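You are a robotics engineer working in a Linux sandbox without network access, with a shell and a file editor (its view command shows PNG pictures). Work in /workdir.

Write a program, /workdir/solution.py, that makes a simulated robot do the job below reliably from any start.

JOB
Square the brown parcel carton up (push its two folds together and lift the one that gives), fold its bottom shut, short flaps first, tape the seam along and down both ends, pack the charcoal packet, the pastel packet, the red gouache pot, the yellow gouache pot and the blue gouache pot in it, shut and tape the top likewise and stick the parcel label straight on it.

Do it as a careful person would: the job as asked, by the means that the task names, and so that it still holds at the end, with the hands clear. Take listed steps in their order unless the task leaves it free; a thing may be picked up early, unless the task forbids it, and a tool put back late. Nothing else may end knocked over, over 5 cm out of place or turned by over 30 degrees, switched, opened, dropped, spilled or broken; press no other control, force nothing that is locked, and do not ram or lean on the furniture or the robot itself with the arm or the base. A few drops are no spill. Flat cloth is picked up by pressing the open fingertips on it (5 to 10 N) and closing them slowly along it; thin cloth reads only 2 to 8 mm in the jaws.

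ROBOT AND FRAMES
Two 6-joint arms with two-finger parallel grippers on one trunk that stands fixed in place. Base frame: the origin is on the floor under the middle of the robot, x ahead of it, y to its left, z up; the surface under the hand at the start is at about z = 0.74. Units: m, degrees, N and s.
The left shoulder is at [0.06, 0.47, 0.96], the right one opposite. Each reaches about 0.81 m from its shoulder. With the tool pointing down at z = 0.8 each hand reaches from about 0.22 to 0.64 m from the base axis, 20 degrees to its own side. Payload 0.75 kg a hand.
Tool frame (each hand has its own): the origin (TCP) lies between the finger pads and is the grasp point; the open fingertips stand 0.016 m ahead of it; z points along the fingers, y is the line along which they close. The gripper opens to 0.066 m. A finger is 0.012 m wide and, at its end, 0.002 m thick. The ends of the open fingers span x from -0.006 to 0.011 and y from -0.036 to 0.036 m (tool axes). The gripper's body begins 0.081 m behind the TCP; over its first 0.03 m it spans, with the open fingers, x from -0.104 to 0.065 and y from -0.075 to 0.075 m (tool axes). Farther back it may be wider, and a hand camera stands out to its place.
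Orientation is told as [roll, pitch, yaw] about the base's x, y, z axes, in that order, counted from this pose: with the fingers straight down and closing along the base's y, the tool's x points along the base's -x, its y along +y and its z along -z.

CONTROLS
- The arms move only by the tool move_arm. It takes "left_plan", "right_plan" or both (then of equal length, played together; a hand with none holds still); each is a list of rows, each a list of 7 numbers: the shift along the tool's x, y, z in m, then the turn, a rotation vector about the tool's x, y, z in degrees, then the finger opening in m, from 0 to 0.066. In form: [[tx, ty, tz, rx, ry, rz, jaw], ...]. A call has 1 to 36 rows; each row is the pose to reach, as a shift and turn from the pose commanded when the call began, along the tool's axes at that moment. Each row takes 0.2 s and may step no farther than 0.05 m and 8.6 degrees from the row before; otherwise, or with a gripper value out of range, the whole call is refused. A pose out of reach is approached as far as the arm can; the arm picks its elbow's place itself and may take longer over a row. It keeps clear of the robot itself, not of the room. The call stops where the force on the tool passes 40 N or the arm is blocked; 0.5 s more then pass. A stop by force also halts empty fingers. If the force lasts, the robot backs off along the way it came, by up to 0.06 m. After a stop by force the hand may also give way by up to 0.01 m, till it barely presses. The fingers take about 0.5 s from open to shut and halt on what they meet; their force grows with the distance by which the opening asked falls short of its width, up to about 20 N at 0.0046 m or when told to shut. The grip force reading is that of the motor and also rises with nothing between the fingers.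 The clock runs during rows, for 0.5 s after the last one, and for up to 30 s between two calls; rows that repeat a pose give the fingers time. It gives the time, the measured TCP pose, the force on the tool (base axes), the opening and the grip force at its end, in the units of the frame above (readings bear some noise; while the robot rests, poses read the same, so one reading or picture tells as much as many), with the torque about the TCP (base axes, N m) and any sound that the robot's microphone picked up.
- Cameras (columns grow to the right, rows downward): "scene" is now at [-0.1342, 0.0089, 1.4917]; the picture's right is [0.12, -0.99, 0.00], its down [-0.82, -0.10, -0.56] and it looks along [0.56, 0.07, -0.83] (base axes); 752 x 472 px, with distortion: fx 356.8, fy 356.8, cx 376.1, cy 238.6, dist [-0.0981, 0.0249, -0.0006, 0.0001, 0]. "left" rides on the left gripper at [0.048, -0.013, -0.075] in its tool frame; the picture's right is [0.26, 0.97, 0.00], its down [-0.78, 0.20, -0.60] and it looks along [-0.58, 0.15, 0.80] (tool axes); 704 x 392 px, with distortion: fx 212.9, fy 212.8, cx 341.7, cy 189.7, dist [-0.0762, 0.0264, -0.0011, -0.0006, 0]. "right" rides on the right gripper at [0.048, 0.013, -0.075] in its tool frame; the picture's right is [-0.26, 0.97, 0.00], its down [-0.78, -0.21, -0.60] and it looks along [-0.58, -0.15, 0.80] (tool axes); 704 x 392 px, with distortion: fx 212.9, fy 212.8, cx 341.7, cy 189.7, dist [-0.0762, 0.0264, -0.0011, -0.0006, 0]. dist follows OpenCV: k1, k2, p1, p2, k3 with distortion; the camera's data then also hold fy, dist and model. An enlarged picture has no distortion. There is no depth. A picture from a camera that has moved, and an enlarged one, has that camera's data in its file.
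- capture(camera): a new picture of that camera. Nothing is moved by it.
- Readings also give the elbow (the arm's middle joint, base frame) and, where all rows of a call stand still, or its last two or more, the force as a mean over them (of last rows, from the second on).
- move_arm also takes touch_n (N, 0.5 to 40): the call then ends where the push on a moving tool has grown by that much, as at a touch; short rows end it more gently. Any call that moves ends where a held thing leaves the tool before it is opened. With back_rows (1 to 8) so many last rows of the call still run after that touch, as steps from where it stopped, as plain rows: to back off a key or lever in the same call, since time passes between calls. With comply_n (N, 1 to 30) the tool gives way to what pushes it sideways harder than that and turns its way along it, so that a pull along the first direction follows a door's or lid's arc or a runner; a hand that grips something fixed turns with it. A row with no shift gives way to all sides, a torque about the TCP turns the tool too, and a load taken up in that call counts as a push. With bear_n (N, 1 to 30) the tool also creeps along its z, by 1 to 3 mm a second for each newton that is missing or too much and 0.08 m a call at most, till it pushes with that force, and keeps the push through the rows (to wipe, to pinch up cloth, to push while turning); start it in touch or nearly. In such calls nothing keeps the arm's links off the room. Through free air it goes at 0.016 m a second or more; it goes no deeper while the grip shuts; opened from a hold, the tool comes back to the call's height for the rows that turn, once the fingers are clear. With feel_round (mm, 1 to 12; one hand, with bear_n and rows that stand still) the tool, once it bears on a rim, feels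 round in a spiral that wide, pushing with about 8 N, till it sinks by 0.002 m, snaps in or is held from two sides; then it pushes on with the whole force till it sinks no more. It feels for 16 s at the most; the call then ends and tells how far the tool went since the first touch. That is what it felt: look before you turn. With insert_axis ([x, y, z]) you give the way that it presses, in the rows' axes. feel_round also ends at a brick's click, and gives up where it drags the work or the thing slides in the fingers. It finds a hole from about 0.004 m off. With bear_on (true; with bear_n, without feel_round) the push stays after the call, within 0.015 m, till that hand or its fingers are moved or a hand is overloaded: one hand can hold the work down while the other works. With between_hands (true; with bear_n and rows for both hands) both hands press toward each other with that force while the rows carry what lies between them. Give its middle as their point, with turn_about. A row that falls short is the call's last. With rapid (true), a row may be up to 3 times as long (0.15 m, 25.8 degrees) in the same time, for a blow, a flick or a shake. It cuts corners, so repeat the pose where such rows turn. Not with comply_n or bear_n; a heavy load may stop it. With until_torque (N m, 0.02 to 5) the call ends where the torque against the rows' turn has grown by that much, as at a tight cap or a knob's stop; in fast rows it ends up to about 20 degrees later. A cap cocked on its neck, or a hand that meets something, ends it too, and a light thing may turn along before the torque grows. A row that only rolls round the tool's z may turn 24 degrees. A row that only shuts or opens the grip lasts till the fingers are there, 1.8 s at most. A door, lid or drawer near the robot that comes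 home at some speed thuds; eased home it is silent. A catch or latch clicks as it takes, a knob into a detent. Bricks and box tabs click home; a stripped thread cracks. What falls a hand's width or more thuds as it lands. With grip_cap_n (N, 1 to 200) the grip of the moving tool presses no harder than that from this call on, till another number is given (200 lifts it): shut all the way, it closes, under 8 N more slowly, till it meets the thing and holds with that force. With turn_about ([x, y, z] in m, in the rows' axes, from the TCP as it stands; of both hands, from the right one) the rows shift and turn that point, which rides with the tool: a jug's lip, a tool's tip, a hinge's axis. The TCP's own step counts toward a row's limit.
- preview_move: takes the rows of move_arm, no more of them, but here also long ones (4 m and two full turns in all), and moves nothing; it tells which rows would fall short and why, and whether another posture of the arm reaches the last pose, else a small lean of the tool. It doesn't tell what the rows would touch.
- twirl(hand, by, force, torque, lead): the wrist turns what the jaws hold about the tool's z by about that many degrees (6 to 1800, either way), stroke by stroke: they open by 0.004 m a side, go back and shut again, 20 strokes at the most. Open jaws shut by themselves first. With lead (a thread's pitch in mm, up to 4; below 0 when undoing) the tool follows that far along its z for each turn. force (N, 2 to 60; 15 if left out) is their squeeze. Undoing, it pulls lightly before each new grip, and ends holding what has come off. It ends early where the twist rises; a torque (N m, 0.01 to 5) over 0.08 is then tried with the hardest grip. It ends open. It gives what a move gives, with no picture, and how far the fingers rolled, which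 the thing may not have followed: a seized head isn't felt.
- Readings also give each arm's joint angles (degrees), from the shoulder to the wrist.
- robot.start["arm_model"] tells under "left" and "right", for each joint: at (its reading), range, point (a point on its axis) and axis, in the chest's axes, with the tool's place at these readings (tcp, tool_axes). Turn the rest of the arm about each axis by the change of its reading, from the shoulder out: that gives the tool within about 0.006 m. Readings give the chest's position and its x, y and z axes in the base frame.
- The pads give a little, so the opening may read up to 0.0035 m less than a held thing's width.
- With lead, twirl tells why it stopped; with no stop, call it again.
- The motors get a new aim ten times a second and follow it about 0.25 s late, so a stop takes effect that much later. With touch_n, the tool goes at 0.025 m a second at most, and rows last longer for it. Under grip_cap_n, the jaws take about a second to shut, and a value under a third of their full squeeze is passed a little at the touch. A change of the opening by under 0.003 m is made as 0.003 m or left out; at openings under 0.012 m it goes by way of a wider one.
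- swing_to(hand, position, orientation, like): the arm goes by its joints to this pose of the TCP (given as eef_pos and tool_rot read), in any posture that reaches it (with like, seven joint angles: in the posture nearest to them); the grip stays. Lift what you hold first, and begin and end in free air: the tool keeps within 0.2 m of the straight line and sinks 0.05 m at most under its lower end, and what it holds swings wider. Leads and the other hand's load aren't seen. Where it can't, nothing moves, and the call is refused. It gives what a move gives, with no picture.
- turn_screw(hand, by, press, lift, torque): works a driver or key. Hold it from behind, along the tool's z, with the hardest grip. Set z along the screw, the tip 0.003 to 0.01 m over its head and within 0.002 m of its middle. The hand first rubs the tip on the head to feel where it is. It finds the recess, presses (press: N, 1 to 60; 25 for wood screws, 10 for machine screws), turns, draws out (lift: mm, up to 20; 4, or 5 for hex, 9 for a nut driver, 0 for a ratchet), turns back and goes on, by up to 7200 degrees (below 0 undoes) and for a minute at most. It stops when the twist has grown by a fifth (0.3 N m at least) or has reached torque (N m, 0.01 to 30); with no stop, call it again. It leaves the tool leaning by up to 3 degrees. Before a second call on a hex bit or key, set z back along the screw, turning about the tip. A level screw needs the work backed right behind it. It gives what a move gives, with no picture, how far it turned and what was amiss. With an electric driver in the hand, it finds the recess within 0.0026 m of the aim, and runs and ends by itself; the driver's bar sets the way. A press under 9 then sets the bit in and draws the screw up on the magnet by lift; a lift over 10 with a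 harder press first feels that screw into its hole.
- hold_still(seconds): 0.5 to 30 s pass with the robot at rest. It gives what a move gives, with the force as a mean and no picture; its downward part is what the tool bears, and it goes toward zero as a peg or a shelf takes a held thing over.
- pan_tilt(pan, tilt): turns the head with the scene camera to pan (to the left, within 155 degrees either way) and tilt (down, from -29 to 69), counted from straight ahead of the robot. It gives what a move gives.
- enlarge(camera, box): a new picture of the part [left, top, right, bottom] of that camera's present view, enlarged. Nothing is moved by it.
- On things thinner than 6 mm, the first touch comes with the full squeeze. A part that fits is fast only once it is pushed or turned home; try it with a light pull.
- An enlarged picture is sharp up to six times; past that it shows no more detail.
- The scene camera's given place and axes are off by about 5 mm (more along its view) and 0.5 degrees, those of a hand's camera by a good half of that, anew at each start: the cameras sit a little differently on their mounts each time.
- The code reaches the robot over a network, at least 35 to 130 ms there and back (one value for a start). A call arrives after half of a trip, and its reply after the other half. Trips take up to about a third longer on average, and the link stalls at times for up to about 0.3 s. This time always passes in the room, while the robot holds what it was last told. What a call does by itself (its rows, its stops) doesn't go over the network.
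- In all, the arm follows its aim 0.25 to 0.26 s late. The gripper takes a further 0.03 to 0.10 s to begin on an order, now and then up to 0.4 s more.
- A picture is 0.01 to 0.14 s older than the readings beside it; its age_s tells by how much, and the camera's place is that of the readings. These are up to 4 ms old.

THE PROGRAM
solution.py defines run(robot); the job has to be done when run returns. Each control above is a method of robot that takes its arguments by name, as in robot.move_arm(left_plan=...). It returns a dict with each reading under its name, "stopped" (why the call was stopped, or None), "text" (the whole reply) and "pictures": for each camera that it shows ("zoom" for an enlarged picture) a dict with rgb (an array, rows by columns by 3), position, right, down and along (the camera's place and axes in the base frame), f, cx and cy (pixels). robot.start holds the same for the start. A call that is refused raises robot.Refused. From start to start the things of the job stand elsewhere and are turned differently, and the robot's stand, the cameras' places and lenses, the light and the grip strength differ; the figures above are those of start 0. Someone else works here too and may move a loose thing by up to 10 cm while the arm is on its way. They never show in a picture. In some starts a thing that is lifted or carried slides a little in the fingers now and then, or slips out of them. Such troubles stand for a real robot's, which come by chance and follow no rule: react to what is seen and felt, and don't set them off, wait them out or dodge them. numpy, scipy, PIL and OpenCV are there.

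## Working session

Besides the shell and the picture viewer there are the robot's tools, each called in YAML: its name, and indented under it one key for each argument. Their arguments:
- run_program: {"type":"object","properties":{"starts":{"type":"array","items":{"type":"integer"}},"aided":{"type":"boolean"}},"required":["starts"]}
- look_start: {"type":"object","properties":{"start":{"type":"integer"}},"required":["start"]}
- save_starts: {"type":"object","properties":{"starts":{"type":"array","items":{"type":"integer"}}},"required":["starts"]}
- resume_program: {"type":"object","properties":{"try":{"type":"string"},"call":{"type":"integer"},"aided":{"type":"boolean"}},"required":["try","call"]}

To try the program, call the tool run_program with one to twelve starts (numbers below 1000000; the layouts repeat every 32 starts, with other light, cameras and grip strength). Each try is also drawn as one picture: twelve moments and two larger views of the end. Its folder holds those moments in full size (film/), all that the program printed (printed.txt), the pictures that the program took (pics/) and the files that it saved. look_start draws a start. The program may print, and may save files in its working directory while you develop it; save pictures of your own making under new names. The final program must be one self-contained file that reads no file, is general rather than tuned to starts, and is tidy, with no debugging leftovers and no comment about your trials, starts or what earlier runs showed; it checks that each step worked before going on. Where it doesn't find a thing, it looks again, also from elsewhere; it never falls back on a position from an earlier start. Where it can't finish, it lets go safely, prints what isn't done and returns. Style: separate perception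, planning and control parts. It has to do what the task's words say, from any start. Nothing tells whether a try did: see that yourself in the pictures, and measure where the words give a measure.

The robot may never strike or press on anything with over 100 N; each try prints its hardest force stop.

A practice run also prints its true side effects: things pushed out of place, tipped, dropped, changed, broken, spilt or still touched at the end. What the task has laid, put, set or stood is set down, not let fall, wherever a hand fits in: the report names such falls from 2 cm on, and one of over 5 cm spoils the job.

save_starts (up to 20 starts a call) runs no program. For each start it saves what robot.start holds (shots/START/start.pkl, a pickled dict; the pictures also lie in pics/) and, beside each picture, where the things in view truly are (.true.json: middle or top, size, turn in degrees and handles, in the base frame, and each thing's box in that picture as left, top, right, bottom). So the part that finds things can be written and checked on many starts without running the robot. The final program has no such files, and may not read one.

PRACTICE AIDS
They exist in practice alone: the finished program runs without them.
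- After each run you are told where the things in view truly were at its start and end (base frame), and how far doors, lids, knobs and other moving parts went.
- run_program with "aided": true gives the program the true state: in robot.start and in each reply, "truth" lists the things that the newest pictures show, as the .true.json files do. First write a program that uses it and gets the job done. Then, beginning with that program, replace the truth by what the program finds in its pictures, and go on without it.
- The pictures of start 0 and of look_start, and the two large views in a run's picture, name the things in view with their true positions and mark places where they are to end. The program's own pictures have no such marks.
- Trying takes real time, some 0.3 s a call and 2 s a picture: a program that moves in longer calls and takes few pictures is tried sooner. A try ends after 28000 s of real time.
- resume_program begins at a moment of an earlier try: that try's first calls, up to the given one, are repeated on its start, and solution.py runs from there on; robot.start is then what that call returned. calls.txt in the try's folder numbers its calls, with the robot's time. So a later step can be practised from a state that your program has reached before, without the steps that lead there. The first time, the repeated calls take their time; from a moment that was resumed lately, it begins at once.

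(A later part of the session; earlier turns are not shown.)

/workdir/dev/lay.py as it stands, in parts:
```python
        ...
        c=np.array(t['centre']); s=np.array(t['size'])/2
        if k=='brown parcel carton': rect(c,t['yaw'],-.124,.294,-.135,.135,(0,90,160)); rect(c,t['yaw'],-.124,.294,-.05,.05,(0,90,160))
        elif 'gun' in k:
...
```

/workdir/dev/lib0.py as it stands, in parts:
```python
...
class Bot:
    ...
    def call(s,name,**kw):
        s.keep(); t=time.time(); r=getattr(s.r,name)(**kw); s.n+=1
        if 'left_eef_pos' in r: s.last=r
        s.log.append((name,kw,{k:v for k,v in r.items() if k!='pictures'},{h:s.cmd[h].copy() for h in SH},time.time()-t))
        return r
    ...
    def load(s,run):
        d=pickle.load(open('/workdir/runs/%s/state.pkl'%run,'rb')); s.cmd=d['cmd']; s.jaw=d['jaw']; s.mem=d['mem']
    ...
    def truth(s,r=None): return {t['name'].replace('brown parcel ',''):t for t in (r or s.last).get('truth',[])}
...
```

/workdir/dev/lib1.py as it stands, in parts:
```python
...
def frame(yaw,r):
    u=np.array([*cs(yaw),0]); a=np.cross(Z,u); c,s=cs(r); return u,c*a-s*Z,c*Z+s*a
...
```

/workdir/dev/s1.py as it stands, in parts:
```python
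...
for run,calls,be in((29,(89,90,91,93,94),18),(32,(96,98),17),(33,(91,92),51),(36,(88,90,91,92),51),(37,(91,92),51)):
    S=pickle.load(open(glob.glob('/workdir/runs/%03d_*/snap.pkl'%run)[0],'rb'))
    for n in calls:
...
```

```bash
mkdir -p /workdir/dev/src && cd /workdir/dev/src && cat > a_base.py <<'E'
"""Squares a flat carton up, tapes its bottom, packs it, tapes its top and labels it.

Parts: measures, geometry, control (Arms), perception (Eyes), planning (hand poses) and the job.
Lengths are in metres and angles in degrees. Poses are 4 x 4 matrices in the base frame.
"""
import itertools
from dataclasses import dataclass, field

import cv2
import numpy as np
from scipy.ndimage import map_coordinates
from scipy.optimize import least_squares
from scipy.spatial.transform import Rotation

# ======================================================================================
# Measures
# ======================================================================================

TABLE_Z = 0.74
LEFT, RIGHT = "left", "right"
HANDS = (LEFT, RIGHT)
JAW_OPEN = 0.066
FULL_GRIP = 200

# Carton frame: origin amid the walls, x along the seam, z toward the flaps being worked on.
LENGTH, WIDTH, WALL, FLAP, CARD = 0.24, 0.17, 0.10, 0.085, 0.004
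END = LENGTH / 2 + CARD                 # outer face of an end wall
SIDE = WIDTH / 2 + CARD                 # outer face of a long wall
LID = 0.053                             # outer face of the shut long flaps
SHORT_HINGE, LONG_HINGE = 0.047, 0.051  # heights of the flaps' creases
FLAT_HALF = (LENGTH + WIDTH) / 2        # from the middle of the flat carton to a fold

# Gun frame, as it lies: x from the handle to the roller, z up.
GUN_Z = 0.029
GUN_ROLLER = np.array([0.1415, -0.0505, 0.0])
GUN_ROLL = np.array([0.036, 0.0085, 0.0])
GUN_HOLD = np.array([-0.050, -0.0155, -0.006])
GUN_WEIGHT_AT = np.array([0.02, 0.0, 0.0])
ROLLER_RADIUS, ROLL_RADIUS, HANDLE_WIDTH = 0.012, 0.054, 0.022

LABEL_LENGTH, LABEL_WIDTH, LABEL_Z = 0.114, 0.076, 0.075


class Trouble(Exception):
    """A step cannot be carried out."""


# ======================================================================================
# Geometry
# ======================================================================================

X, Y, Z = np.eye(3)
DOWN = np.diag([-1.0, 1.0, -1.0])


def unit(vector):
    vector = np.asarray(vector, float)
    return vector / np.linalg.norm(vector)


def cos_sin(angle):
    return np.cos(np.radians(angle)), np.sin(np.radians(angle))


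def turn(axis, angle):
    return Rotation.from_rotvec(unit(axis) * np.radians(angle)).as_matrix()


def turn_vector(rotation):
    return np.degrees(Rotation.from_matrix(rotation).as_rotvec())


def wrap(angle, period=360):
    return (angle + period / 2) % period - period / 2


def pose(position, rotation=np.eye(3)):
    matrix = np.eye(4)
    matrix[:3, :3], matrix[:3, 3] = rotation, position
    return matrix


def level(x, y, z, yaw):
    return pose([x, y, z], turn(Z, yaw))


def yaw_of(frame):
    return np.degrees(np.arctan2(frame[1, 0], frame[0, 0]))


def invert(frame):
    return pose(-frame[:3, :3].T @ frame[:3, 3], frame[:3, :3].T)


def place(frame, points):
    """Points given in a frame, in that frame's parent."""
    return np.asarray(points, float) @ frame[:3, :3].T + frame[:3, 3]


def shifted(frame, offset):
    return pose(frame[:3, 3] + offset, frame[:3, :3])


def raised(frame, height):
    return shifted(frame, height * Z)


def backed(tool, distance):
    return shifted(tool, -distance * tool[:3, 2])


def blend(first, second, share):
    change = Rotation.from_matrix(first[:3, :3].T @ second[:3, :3]).as_rotvec()
    return pose(first[:3, 3] * (1 - share) + second[:3, 3] * share,
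                first[:3, :3] @ Rotation.from_rotvec(share * change).as_matrix())


def apart(first, second):
    """Distance and angle between two poses."""
    change = invert(first) @ second
    return np.linalg.norm(change[:3, 3]), np.linalg.norm(turn_vector(change[:3, :3]))


def tool_axes(pointing, closing):
    z = unit(pointing)
    y = unit(closing - z * (closing @ z))
    return np.column_stack([np.cross(y, z), y, z])


E
cat > b_control.py <<'E'
# ======================================================================================
# Control: arm model
# ======================================================================================

SHOULDER = {LEFT: np.array([0.06, 0.47, 0.96]), RIGHT: np.array([0.06, -0.47, 0.96])}
MIRROR = {LEFT: -1, RIGHT: 1}
UPPER_ARM, FOREARM, HAND = np.array([0.06, 0.0, 0.3]), 0.3, 0.2
JOINT_LOW = np.array([-174, -103, 3, -174, -104, -174])
JOINT_HIGH = np.array([174, 69, 177, 174, 125, 174])
FLANGE = np.column_stack([-Z, Y, X])
PARK_JOINTS = np.array([0.0, -22.0, 112.0, 0.0, 90.0, 0.0])


def chain(hand, joints):
    """The tool pose, and a point on and the direction of each joint's axis."""
    side, shoulder = MIRROR[hand], SHOULDER[hand]
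    waist = turn(Z, side * joints[0])
    upper = waist @ turn(Y, joints[1])
    elbow = shoulder + upper @ UPPER_ARM
    fore = upper @ turn(Y, joints[2] - 90)
    wrist = elbow + FOREARM * fore[:, 0]
    rolled = fore @ turn(X, side * joints[3])
    bent = rolled @ turn(Y, joints[4])
    flange = bent @ turn(X, side * joints[5])
    points = np.array([shoulder, shoulder, elbow, elbow, wrist, wrist])
    axes = np.array([side * Z, waist[:, 1], waist[:, 1], side * fore[:, 0], rolled[:, 1], side * bent[:, 0]])
    return pose(wrist + HAND * flange[:, 0], flange @ FLANGE), points, axes


def tool_at(hand, joints):
    return chain(hand, joints)[0]


def postures(hand, tool):
    """The elbow-up joint angles within range that reach a tool pose."""
    side = MIRROR[hand]
    wrist = tool[:3, 3] - HAND * tool[:3, 2] - SHOULDER[hand]
    out, span, upper = np.hypot(*wrist[:2]), np.linalg.norm(wrist), np.linalg.norm(UPPER_ARM)
    cosine = (upper ** 2 + span ** 2 - FOREARM ** 2) / (2 * upper * span)
    if abs(cosine) > 1:
        return []
    waist = np.degrees(np.arctan2(wrist[1], wrist[0]))
    rise = np.arctan2(wrist[2], out) + np.arccos(cosine)
    shoulder = np.degrees(np.arctan2(UPPER_ARM[2], UPPER_ARM[0]) - rise)
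    droop = -np.degrees(np.arctan2(wrist[2] - upper * np.sin(rise), out - upper * np.cos(rise)))
    local = (turn(Z, waist) @ turn(Y, droop)).T @ tool[:3, :3] @ FLANGE.T
    roll = np.degrees(np.arctan2(local[1, 0], -local[2, 0]))
    bend = np.degrees(np.arccos(np.clip(local[0, 0], -1, 1)))
    rest = (turn(X, roll) @ turn(Y, bend)).T @ local
    twist = np.degrees(np.arctan2(rest[2, 1], rest[1, 1]))
    arm = [side * waist, shoulder, droop - shoulder + 90]
    found = [np.array(arm + [side * wrap(roll + flip), sign * bend, side * wrap(twist + flip)])
             for flip, sign in ((0, 1), (180, -1))]
    return [joints for joints in found if (joints >= JOINT_LOW).all() and (joints <= JOINT_HIGH).all()]


def nearest_posture(hand, tool, like):
    return min(postures(hand, tool), key=lambda joints: np.abs(joints - like).sum(), default=None)


def subdivide(paths, step, angle):
    """Waypoint lists of equal length, cut into equally many small steps."""
    fine = {hand: [] for hand in paths}
    for index in range(1, len(next(iter(paths.values())))):
        gaps = np.array([apart(path[index - 1], path[index]) for path in paths.values()])
        count = max(1, int(np.ceil((gaps / [step, angle]).max() - 1e-6)))
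        for hand, path in paths.items():
            fine[hand] += [blend(path[index - 1], path[index], (i + 1) / count) for i in range(count)]
    return fine


def worst_jump(hand, joints, path):
    """The largest joint step while following a path from a posture."""
    worst = 0.0
    for tool in subdivide({hand: [path[0]] + list(path)}, 0.02, 5)[hand]:
        following = nearest_posture(hand, tool, joints)
        if following is None:
            return np.inf
        worst, joints = max(worst, np.abs(following - joints).max()), following
    return worst


def posture_for(hand, path, like):
    """Joint angles at the start of a path from which all of it can be followed, or None."""
    rated = [(max(worst_jump(hand, joints, path), 15) + 0.01 * np.abs(joints - like).sum(), joints)
             for joints in postures(hand, path[0])]
    return min((item for item in rated if item[0] < 50), key=lambda item: item[0], default=(0, None))[1]


def sag_and_friction(hand, joints, load):
    """By how much each soft joint sinks under gravity, and trails behind when it turns."""
    tool, points, axes = chain(hand, joints)
    shoulder, elbow, wrist = points[::2]

    def lever(point):
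        return -np.cross(axes, point - points)[:, 2]

    torque = (0.8 * lever((shoulder + elbow) / 2) * [1, 1, 0, 0, 0, 0]
              + 0.7 * lever((elbow + wrist) / 2) * [1, 1, 1, 0, 0, 0]
              + lever(0.55 * wrist + 0.45 * tool[:3, 3]) + load[0] * lever(place(tool, load[1])))
    sag = torque * [0, -1.56, -0.57, -4.76, -2.75, 0] + [0, -0.13, -0.15, 0, 0, 0]
    return sag, np.abs(torque) * [0, 0.46, 0.61, 0, 0, 0] + [0.17, 0.64, 0.18, 0.17, 0.25, 0.17]


# ======================================================================================
# Control: moving the arms
# ======================================================================================

NO_LOAD = (0.0, np.zeros(3))
MAX_ROWS, ROW_STEP, ROW_ANGLE = 36, 0.048, 8.3


@dataclass
class Aim:
    """Where a hand is meant to be, and the command that brings its soft joints there."""
    wanted: np.ndarray
    joints: np.ndarray
    command: np.ndarray
    drag: np.ndarray = field(default_factory=lambda: np.zeros(6))


class Arms:
    """Moves the hands along wanted poses, making up for the joints' sag and friction."""

    def __init__(self, robot):
        self.robot = robot
        self.reading = robot.start
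        self.sounds = []
        self.load = {hand: NO_LOAD for hand in HANDS}
        self.trim = {hand: np.zeros(6) for hand in HANDS}
        self.jaw = {hand: min(self.width(hand), JAW_OPEN) for hand in HANDS}
        self.aim = {hand: self._aim_here(hand) for hand in HANDS}

    def call(self, name, **arguments):
        try:
            reply = getattr(self.robot, name)(**arguments)
        except self.robot.Refused as refusal:
            raise Trouble(f"{name} was refused: {refusal}") from refusal
        if "left_eef_pos" in reply:
            self.reading = reply
        self.sounds += [sound.strip() for sound in str(reply.get("heard") or "").split(",") if sound]
        return reply

    def measured(self, hand):
        rotation = Rotation.from_euler("xyz", self.reading[hand + "_tool_rot"], degrees=True)
        return pose(self.reading[hand + "_eef_pos"], rotation.as_matrix() @ DOWN)

    def joints(self, hand):
        return np.delete(self.reading[hand + "_joint angles"], 2)

    def width(self, hand):
        return self.reading[hand + "_grip_width"]

    def wanted(self, hand):
        return self.aim[hand].wanted

    def lag(self, hand):
        """How far the hand is held off its wanted place; it grows with the force of a contact."""
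        return self.measured(hand)[:3, 3] - self.wanted(hand)[:3, 3]

    def _aim_here(self, hand):
        here = self.measured(hand)
        joints = nearest_posture(hand, here, self.joints(hand))
        return Aim(here, self.joints(hand) if joints is None else joints, here)

    def _aim_next(self, hand, last, joints, wanted):
        drag = np.clip(last.drag + (joints - last.joints) / 0.12, -1, 1)
        sag, friction = sag_and_friction(hand, joints, self.load[hand])
        return Aim(wanted, joints, tool_at(hand, joints + sag + friction * drag + self.trim[hand]), drag)

    def _aims_along(self, hand, path):
        aims = [self.aim[hand]]
        for wanted in path:
            joints = nearest_posture(hand, wanted, aims[-1].joints)
            if joints is None or np.abs(joints - aims[-1].joints).max() > 100:
                raise Trouble(f"the {hand} hand cannot reach {wanted[:3, 3].round(2)}")
            aims.append(self._aim_next(hand, aims[-1], joints, wanted))
        return aims

    def _send(self, aims, options):
        """Plays lists of aims, the first of each being the present one. False after a stop."""
        commands = subdivide({hand: [aim.command for aim in aims[hand]] for hand in aims}, ROW_STEP, ROW_ANGLE)
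        origins = {hand: aims[hand][0].command for hand in aims}
        count = len(next(iter(commands.values())))
        for part in np.array_split(np.arange(count), -(-count // MAX_ROWS)):
            plans = {}
            for hand in aims:
                changes = [invert(origins[hand]) @ commands[hand][index] for index in part]
                plans[hand + "_plan"] = [[*change[:3, 3].tolist(), *turn_vector(change[:3, :3]).tolist(),
                                          float(self.jaw[hand])] for change in changes]
                origins[hand] = commands[hand][part[-1]]
            if self.call("move_arm", **plans, **options)["stopped"]:
                self.aim.update({hand: self._aim_here(hand) for hand in aims})
                return False
        self.aim.update({hand: aims[hand][-1] for hand in aims})
        return True

    def move(self, paths, step=0.025, angle=5.5, jaws=None, hold=0, **options):
        """Moves hands together through their waypoints. False if a force stopped them."""
        paths = {hand: [path] if isinstance(path, np.ndarray) else list(path) for hand, path in paths.items()}
        count = max(map(len, paths.values()), default=1)
        for hand, opening in (jaws or {}).items():
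            self.jaw[hand] = opening
            paths.setdefault(hand, [self.wanted(hand)] * count)
        fine = subdivide({hand: [self.wanted(hand)] + path for hand, path in paths.items()}, step, angle)
        return self._send({hand: self._aims_along(hand, path + path[-1:] * hold) for hand, path in fine.items()},
                          options)

    def follow(self, paths, tries=3, **options):
        """As move, but after a stop it goes on from the nearest part of the paths."""
        paths = {hand: [path] if isinstance(path, np.ndarray) else list(path) for hand, path in paths.items()}
        paths = subdivide({hand: [self.wanted(hand)] + path for hand, path in paths.items()},
                          options.get("step", 0.025), options.get("angle", 5.5))
        for _ in range(tries):
            if self.move(paths, **options):
                return
            gaps = sum(np.array([apart(self.measured(hand), tool) for tool in path]) @ [1, 0.003]
                       for hand, path in paths.items())
            paths = {hand: path[int(np.argmin(gaps)):] for hand, path in paths.items()}
        raise Trouble("something is in the way of the hands")

    def grip(self, jaws, force=None):
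        options = {} if force is None else {"grip_cap_n": force}
        self.move({}, jaws=jaws, hold=3 if force is None else 7, **options)

    def wait(self, seconds):
        self.call("hold_still", seconds=seconds)

    def swing(self, hand, joints):
        """Goes by the joints, through free air."""
        for _ in range(3):
            aim = self._aim_next(hand, self.aim[hand], joints, tool_at(hand, joints))
            angles = Rotation.from_matrix(aim.command[:3, :3] @ DOWN).as_euler("xyz", degrees=True)
            reply = self.call("swing_to", hand=hand, position=aim.command[:3, 3].tolist(),
                              orientation=angles.tolist(), like=np.insert(joints, 2, 0).tolist())
            self.aim[hand] = self._aim_here(hand) if reply["stopped"] else aim
            if not reply["stopped"]:
                return
        raise Trouble(f"the {hand} arm is blocked")

    def park(self, hand):
        """Takes a hand that is clear of things out of the camera's view."""
        joints = self.aim[hand].joints
        if np.abs(joints[:3] - PARK_JOINTS[:3]).max() > 5:
            self.swing(hand, np.r_[PARK_JOINTS[:3], blend_wrist(joints)])

    def travel(self, hand, path):
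        """Goes to the start of a path in a posture that suits all of it."""
        now = self.aim[hand].joints
        joints = posture_for(hand, path, now)
        if joints is None:
            raise Trouble(f"the {hand} hand has no posture for {path[0][:3, 3].round(2)}")
        if not swing_is_high(hand, now, joints):
            self.park(hand)
            if not swing_is_high(hand, self.aim[hand].joints, joints):
                self.swing(hand, np.r_[PARK_JOINTS[:3], blend_wrist(joints)])
        self.swing(hand, joints)

    def settle(self, *hands):
        """Takes out what is left of the hands' lag in free air."""
        for hand in hands:
            joints = nearest_posture(hand, self.measured(hand), self.aim[hand].joints)
            if joints is not None:
                self.trim[hand] = np.clip(self.trim[hand] + self.aim[hand].joints - joints, -3, 3)
        self.move({hand: self.wanted(hand) for hand in hands}, hold=1)


def blend_wrist(joints):
    """The wrist's angles, kept off the straight position where its posture is not defined."""
    return np.array([joints[3], np.copysign(np.clip(abs(joints[4]), 15, 90), joints[4]), joints[5]])


def swing_is_high(hand, first, second):
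    """Whether the fingertips stay about as high on the way as at its lower end, or off the work area."""
    tips = np.array([tool_at(hand, first + share * (second - first))[:3, 3] for share in np.linspace(0, 1, 13)])
    floor = np.where(np.abs(tips[:, 1]) > 0.3, 0.93, 1.05)
    return bool((tips[:, 2] > np.minimum(floor, min(tips[0, 2], tips[-1, 2]) - 0.01)).all())


E
cd .. && cat > build.py <<'E'
"""build.py [dev 'python lines for the overlay config']  -> /workdir/solution.py"""
import sys,glob
src=''.join(open(f).read() for f in sorted(glob.glob('/workdir/dev/src/*.py')))
if len(sys.argv)>1:
    src+='\n\n'+open('/workdir/dev/overlay.py').read()+'\n'+open('/workdir/dev/exp.py').read()
open('/workdir/solution.py','w').write(src.rstrip()+'\n')
E
cat > overlay.py <<'E'
# ---- DEV OVERLAY ----
import sys,pickle,glob,copy,traceback,time,os
np.set_printoptions(precision=3,suppress=True,linewidth=200)
mm=lambda v:np.round(np.asarray(v)*1e3).astype(int)
class DEV: n=0; log=[]; snaps={}; truth={}; shots=[]; job=None; dry=False
_call=Arms.call
def _dcall(s,name,**kw):
    r=_call(s,name,**kw); DEV.n+=1
    for t in r.get('truth',[]): DEV.truth[t['name'].replace('brown parcel ','')]=t
    DEV.now={t['name'].replace('brown parcel ',''):t for t in r.get('truth',[])}
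    DEV.log.append((DEV.n,name,{k:v for k,v in kw.items() if 'plan' not in k},{k:v for k,v in r.items() if k not in('pictures','text')},{h:s.aim[h].wanted for h in HANDS}))
    if r.get('stopped'): print(f'  [{DEV.n}] STOP',r['stopped'][:70])
    if r.get('heard') and 'rip' not in r['heard']: print(f'  [{DEV.n}] heard',r['heard'])
    return r
Arms.call=_dcall
def show(arms,tag,hs=HANDS):
    print(f'[{DEV.n}] {tag}',' | '.join(f"{h[0]} p{mm(arms.measured(h)[:3,3])} e{mm(arms.lag(h))} w{arms.width(h)*1e3:.0f} q{arms.joints(h).round().astype(int)}" for h in hs))
def angles(*keys):
    print('   T',' '.join(sorted('%s=%d'%(''.join(w[0] for w in n.split()[1:]),t['now']) for n,t in DEV.now.items() if 'now' in t and (not keys or any(k in n for k in keys)))))
def keep(tag,pic,arms,**extra):
    DEV.shots.append(dict(tag=tag,n=DEV.n,pic={**pic,'rgb':cv2.imencode('.png',pic['rgb'])[1]},truth=copy.deepcopy(DEV.truth),now=copy.deepcopy(DEV.now),tool={h:arms.measured(h) for h in HANDS},width={h:arms.width(h) for h in HANDS},**extra))
def snap(name):
    j=DEV.job; r=j.arms.robot; j.arms.robot=None; j.arms.reading={k:v for k,v in j.arms.reading.items() if k!='pictures'}
    DEV.snaps[name]=(DEV.n,pickle.dumps((j.__dict__ if not hasattr(j,'eyes') else {k:v for k,v in j.__dict__.items() if k not in('arms','eyes')},{k:(v if k!='aim' else {h:a.__dict__ for h,a in v.items()}) for k,v in j.arms.__dict__.items()},{k:v for k,v in getattr(j,'eyes',j).__dict__.items() if k!='arms'},DEV.truth)))
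    j.arms.robot=r; print(f'== {name} @{DEV.n} t={j.arms.reading.get("t")}')
def restore(run,name):
    DEV.snaps=pickle.load(open(glob.glob('/workdir/runs/%03d_*/snap.pkl'%run)[0],'rb')); DEV.n,blob=DEV.snaps[name]; jd,ad,ed,DEV.truth=pickle.loads(blob); j=DEV.job
    r=j.arms.robot; j.__dict__.update(jd); ad['aim']={h:Aim(**a) for h,a in ad['aim'].items()}; j.arms.__dict__.update(ad); j.arms.robot=r; j.eyes.__dict__.update(ed); DEV.now=dict(DEV.truth)
def dev_run(robot,main):
    sys.stdout=open('out.txt','w',buffering=1); DEV.dry=getattr(robot,'dry',False)
    try: main(robot)
    except Exception: print(traceback.format_exc()[-700:])
    finally:
        pickle.dump(DEV.log,open('log.pkl','wb')); pickle.dump(DEV.snaps,open('snap.pkl','wb')); pickle.dump(DEV.shots,open('shots.pkl','wb'))
E
cat > exp.py <<'E'
def proj(c,P):
    P=np.atleast_2d(P)-c['position']; z=P@c['along']; x=P@c['right']/z; y=P@c['down']/z
    k1,k2=c.get('dist',[0,0])[:2]; r=x*x+y*y; g=1+k1*r+k2*r*r
    return np.column_stack([c['f']*x*g+c['cx'],c['f']*y*g+c['cy']])
def aimR(d,e): return tool_axes(unit(d)*cos_sin(e)[0]-Z*cos_sin(e)[1],np.cross(Z,d))
def main(robot):
    A=Arms(robot)
    for h in HANDS: A.swing(h,PARK_JOINTS)
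    A.call('pan_tilt',pan=0,tilt=56); show(A,'park')
    cam=A.call('capture',camera='scene')['pictures']['scene']; keep('all',cam,A)
    def zoom(tag,P,r):
        (u,v),=proj(cam,P); w=cam['f']*r/((np.array(P)-cam['position'])@cam['along']); h=w*472/752
        keep(tag,A.call('enlarge',camera='scene',box=[int(max(0,u-w)),int(max(0,v-h)),int(min(752,u+w)),int(min(472,v+h))])['pictures']['zoom'],A)
    zoom('flat',[.37,.03,.75],.36); zoom('goods',[.38,.42,.76],.32); zoom('gun',[.36,-.36,.77],.30)
    for h,s in((LEFT,1),(RIGHT,-1)):
        d=np.array([0,-s,0.])
        for i,(P,R) in enumerate([([.40,.12*s,.80],aimR(d,60)),([.42,.0,.95],aimR(d,50)),([.30,.1*s,.93],aimR(d,10)@turn(Z,90*s)),([.42,.3*s,.86],aimR(X,85)),([.5,.14*s,.80],aimR(X-.5*s*Y,75))]):
            T=pose(P,R); A.travel(h,[raised(T,.04),T]); A.move({h:T},jaws={h:.03 if i==0 else 0},hold=2); show(A,str(i),[h]); zoom('tip'+h,place(T,[0,0,0]),.075)
            if i in(0,3): keep('cam'+h,A.call('capture',camera=h)['pictures'][h],A)
            A.move({h:raised(T,.06)})
        A.swing(h,PARK_JOINTS)
def run(robot): dev_run(robot,main)
E
cat > dry.py <<'E'
"""offline kinematic dry run of solution.py"""
import sys,os,pickle,numpy as np
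sys.path.insert(0,'/workdir'); os.makedirs('/tmp/dry',exist_ok=True); os.chdir('/tmp/dry'); sys.dont_write_bytecode=True
import solution as S
from scipy.spatial.transform import Rotation as Rot
class Fake:
    dry=True
    class Refused(Exception): pass
    start=pickle.load(open('/workdir/shots/3/start.pkl','rb'))
    def __getattr__(s,name):
        def f(**kw):
            if name in('capture','enlarge'): p=s.start['pictures']; return dict(stopped=None,pictures={**p,'zoom':p['scene']})
            for k in('left_plan','right_plan'):
                if k in kw: assert len(kw[k])<=36
            return dict(stopped=None)
        return f
S.Arms.measured=(lambda o:lambda s,h:s.aim[h].wanted if hasattr(s,'aim') else o(s,h))(S.Arms.measured)
S.Arms.joints=(lambda o:lambda s,h:s.aim[h].joints if hasattr(s,'aim') else o(s,h))(S.Arms.joints)
_al=S.Arms._aims_along
def al(s,h,path):
    a=_al(s,h,path); Q=np.array([x.joints for x in a]); j=abs(np.diff(Q,axis=0)).max()
    if j>22 or Q[:,2].min()<42: print(f'   ! {h} jump {j:.0f} q3min {Q[:,2].min():.0f} |q5|min {abs(Q[:,4]).min():.0f} line',[f.lineno for f in __import__('traceback').extract_stack() if f.filename.endswith('solution.py')][-4:-1])
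    return a
S.Arms._aims_along=al
S.run(Fake()); sys.stdout=sys.__stdout__; print(open('out.txt').read())
E
cd .. && python3 dev/build.py dev && python3 dev/dry.py
```

```text
[3] park l p[ 303  470 1061] e[0 0 0] w66 q[  0 -22 112   0  90   0] | r p[ 303 -470 1061] e[0 0 0] w66 q[  0 -22 112   0  90   0]
[9] 0 l p[400 120 800] e[0 0 0] w66 q[ 36  32 103  45  35 -89]
[14] 1 l p[420   0 950] e[0 0 0] w66 q[ 43  31  74  37  51 -65]
[18] 2 l p[300 100 930] e[0 0 0] w66 q[ 36  18 133 -62 -64 -64]
[22] 3 l p[420 300 860] e[0 0 0] w66 q[ 26  15 110  -3  50  28]
[27] 4 l p[500 140 800] e[0 0 0] w66 q[38 41 80 -4 44 14]
[32] 0 r p[ 400 -120  800] e[0 0 0] w66 q[ 36  32 103  45  35 -89]
[37] 1 r p[420   0 950] e[0 0 0] w66 q[ 43  31  74  37  51 -65]
[41] 2 r p[ 300 -100  930] e[0 0 0] w66 q[ 36  18 133 -62 -64 -64]
[45] 3 r p[ 420 -300  860] e[0 0 0] w66 q[ 26  15 110  -3  50  28]
[50] 4 r p[ 500 -140  800] e[0 0 0] w66 q[38 41 80 -4 44 14]
```

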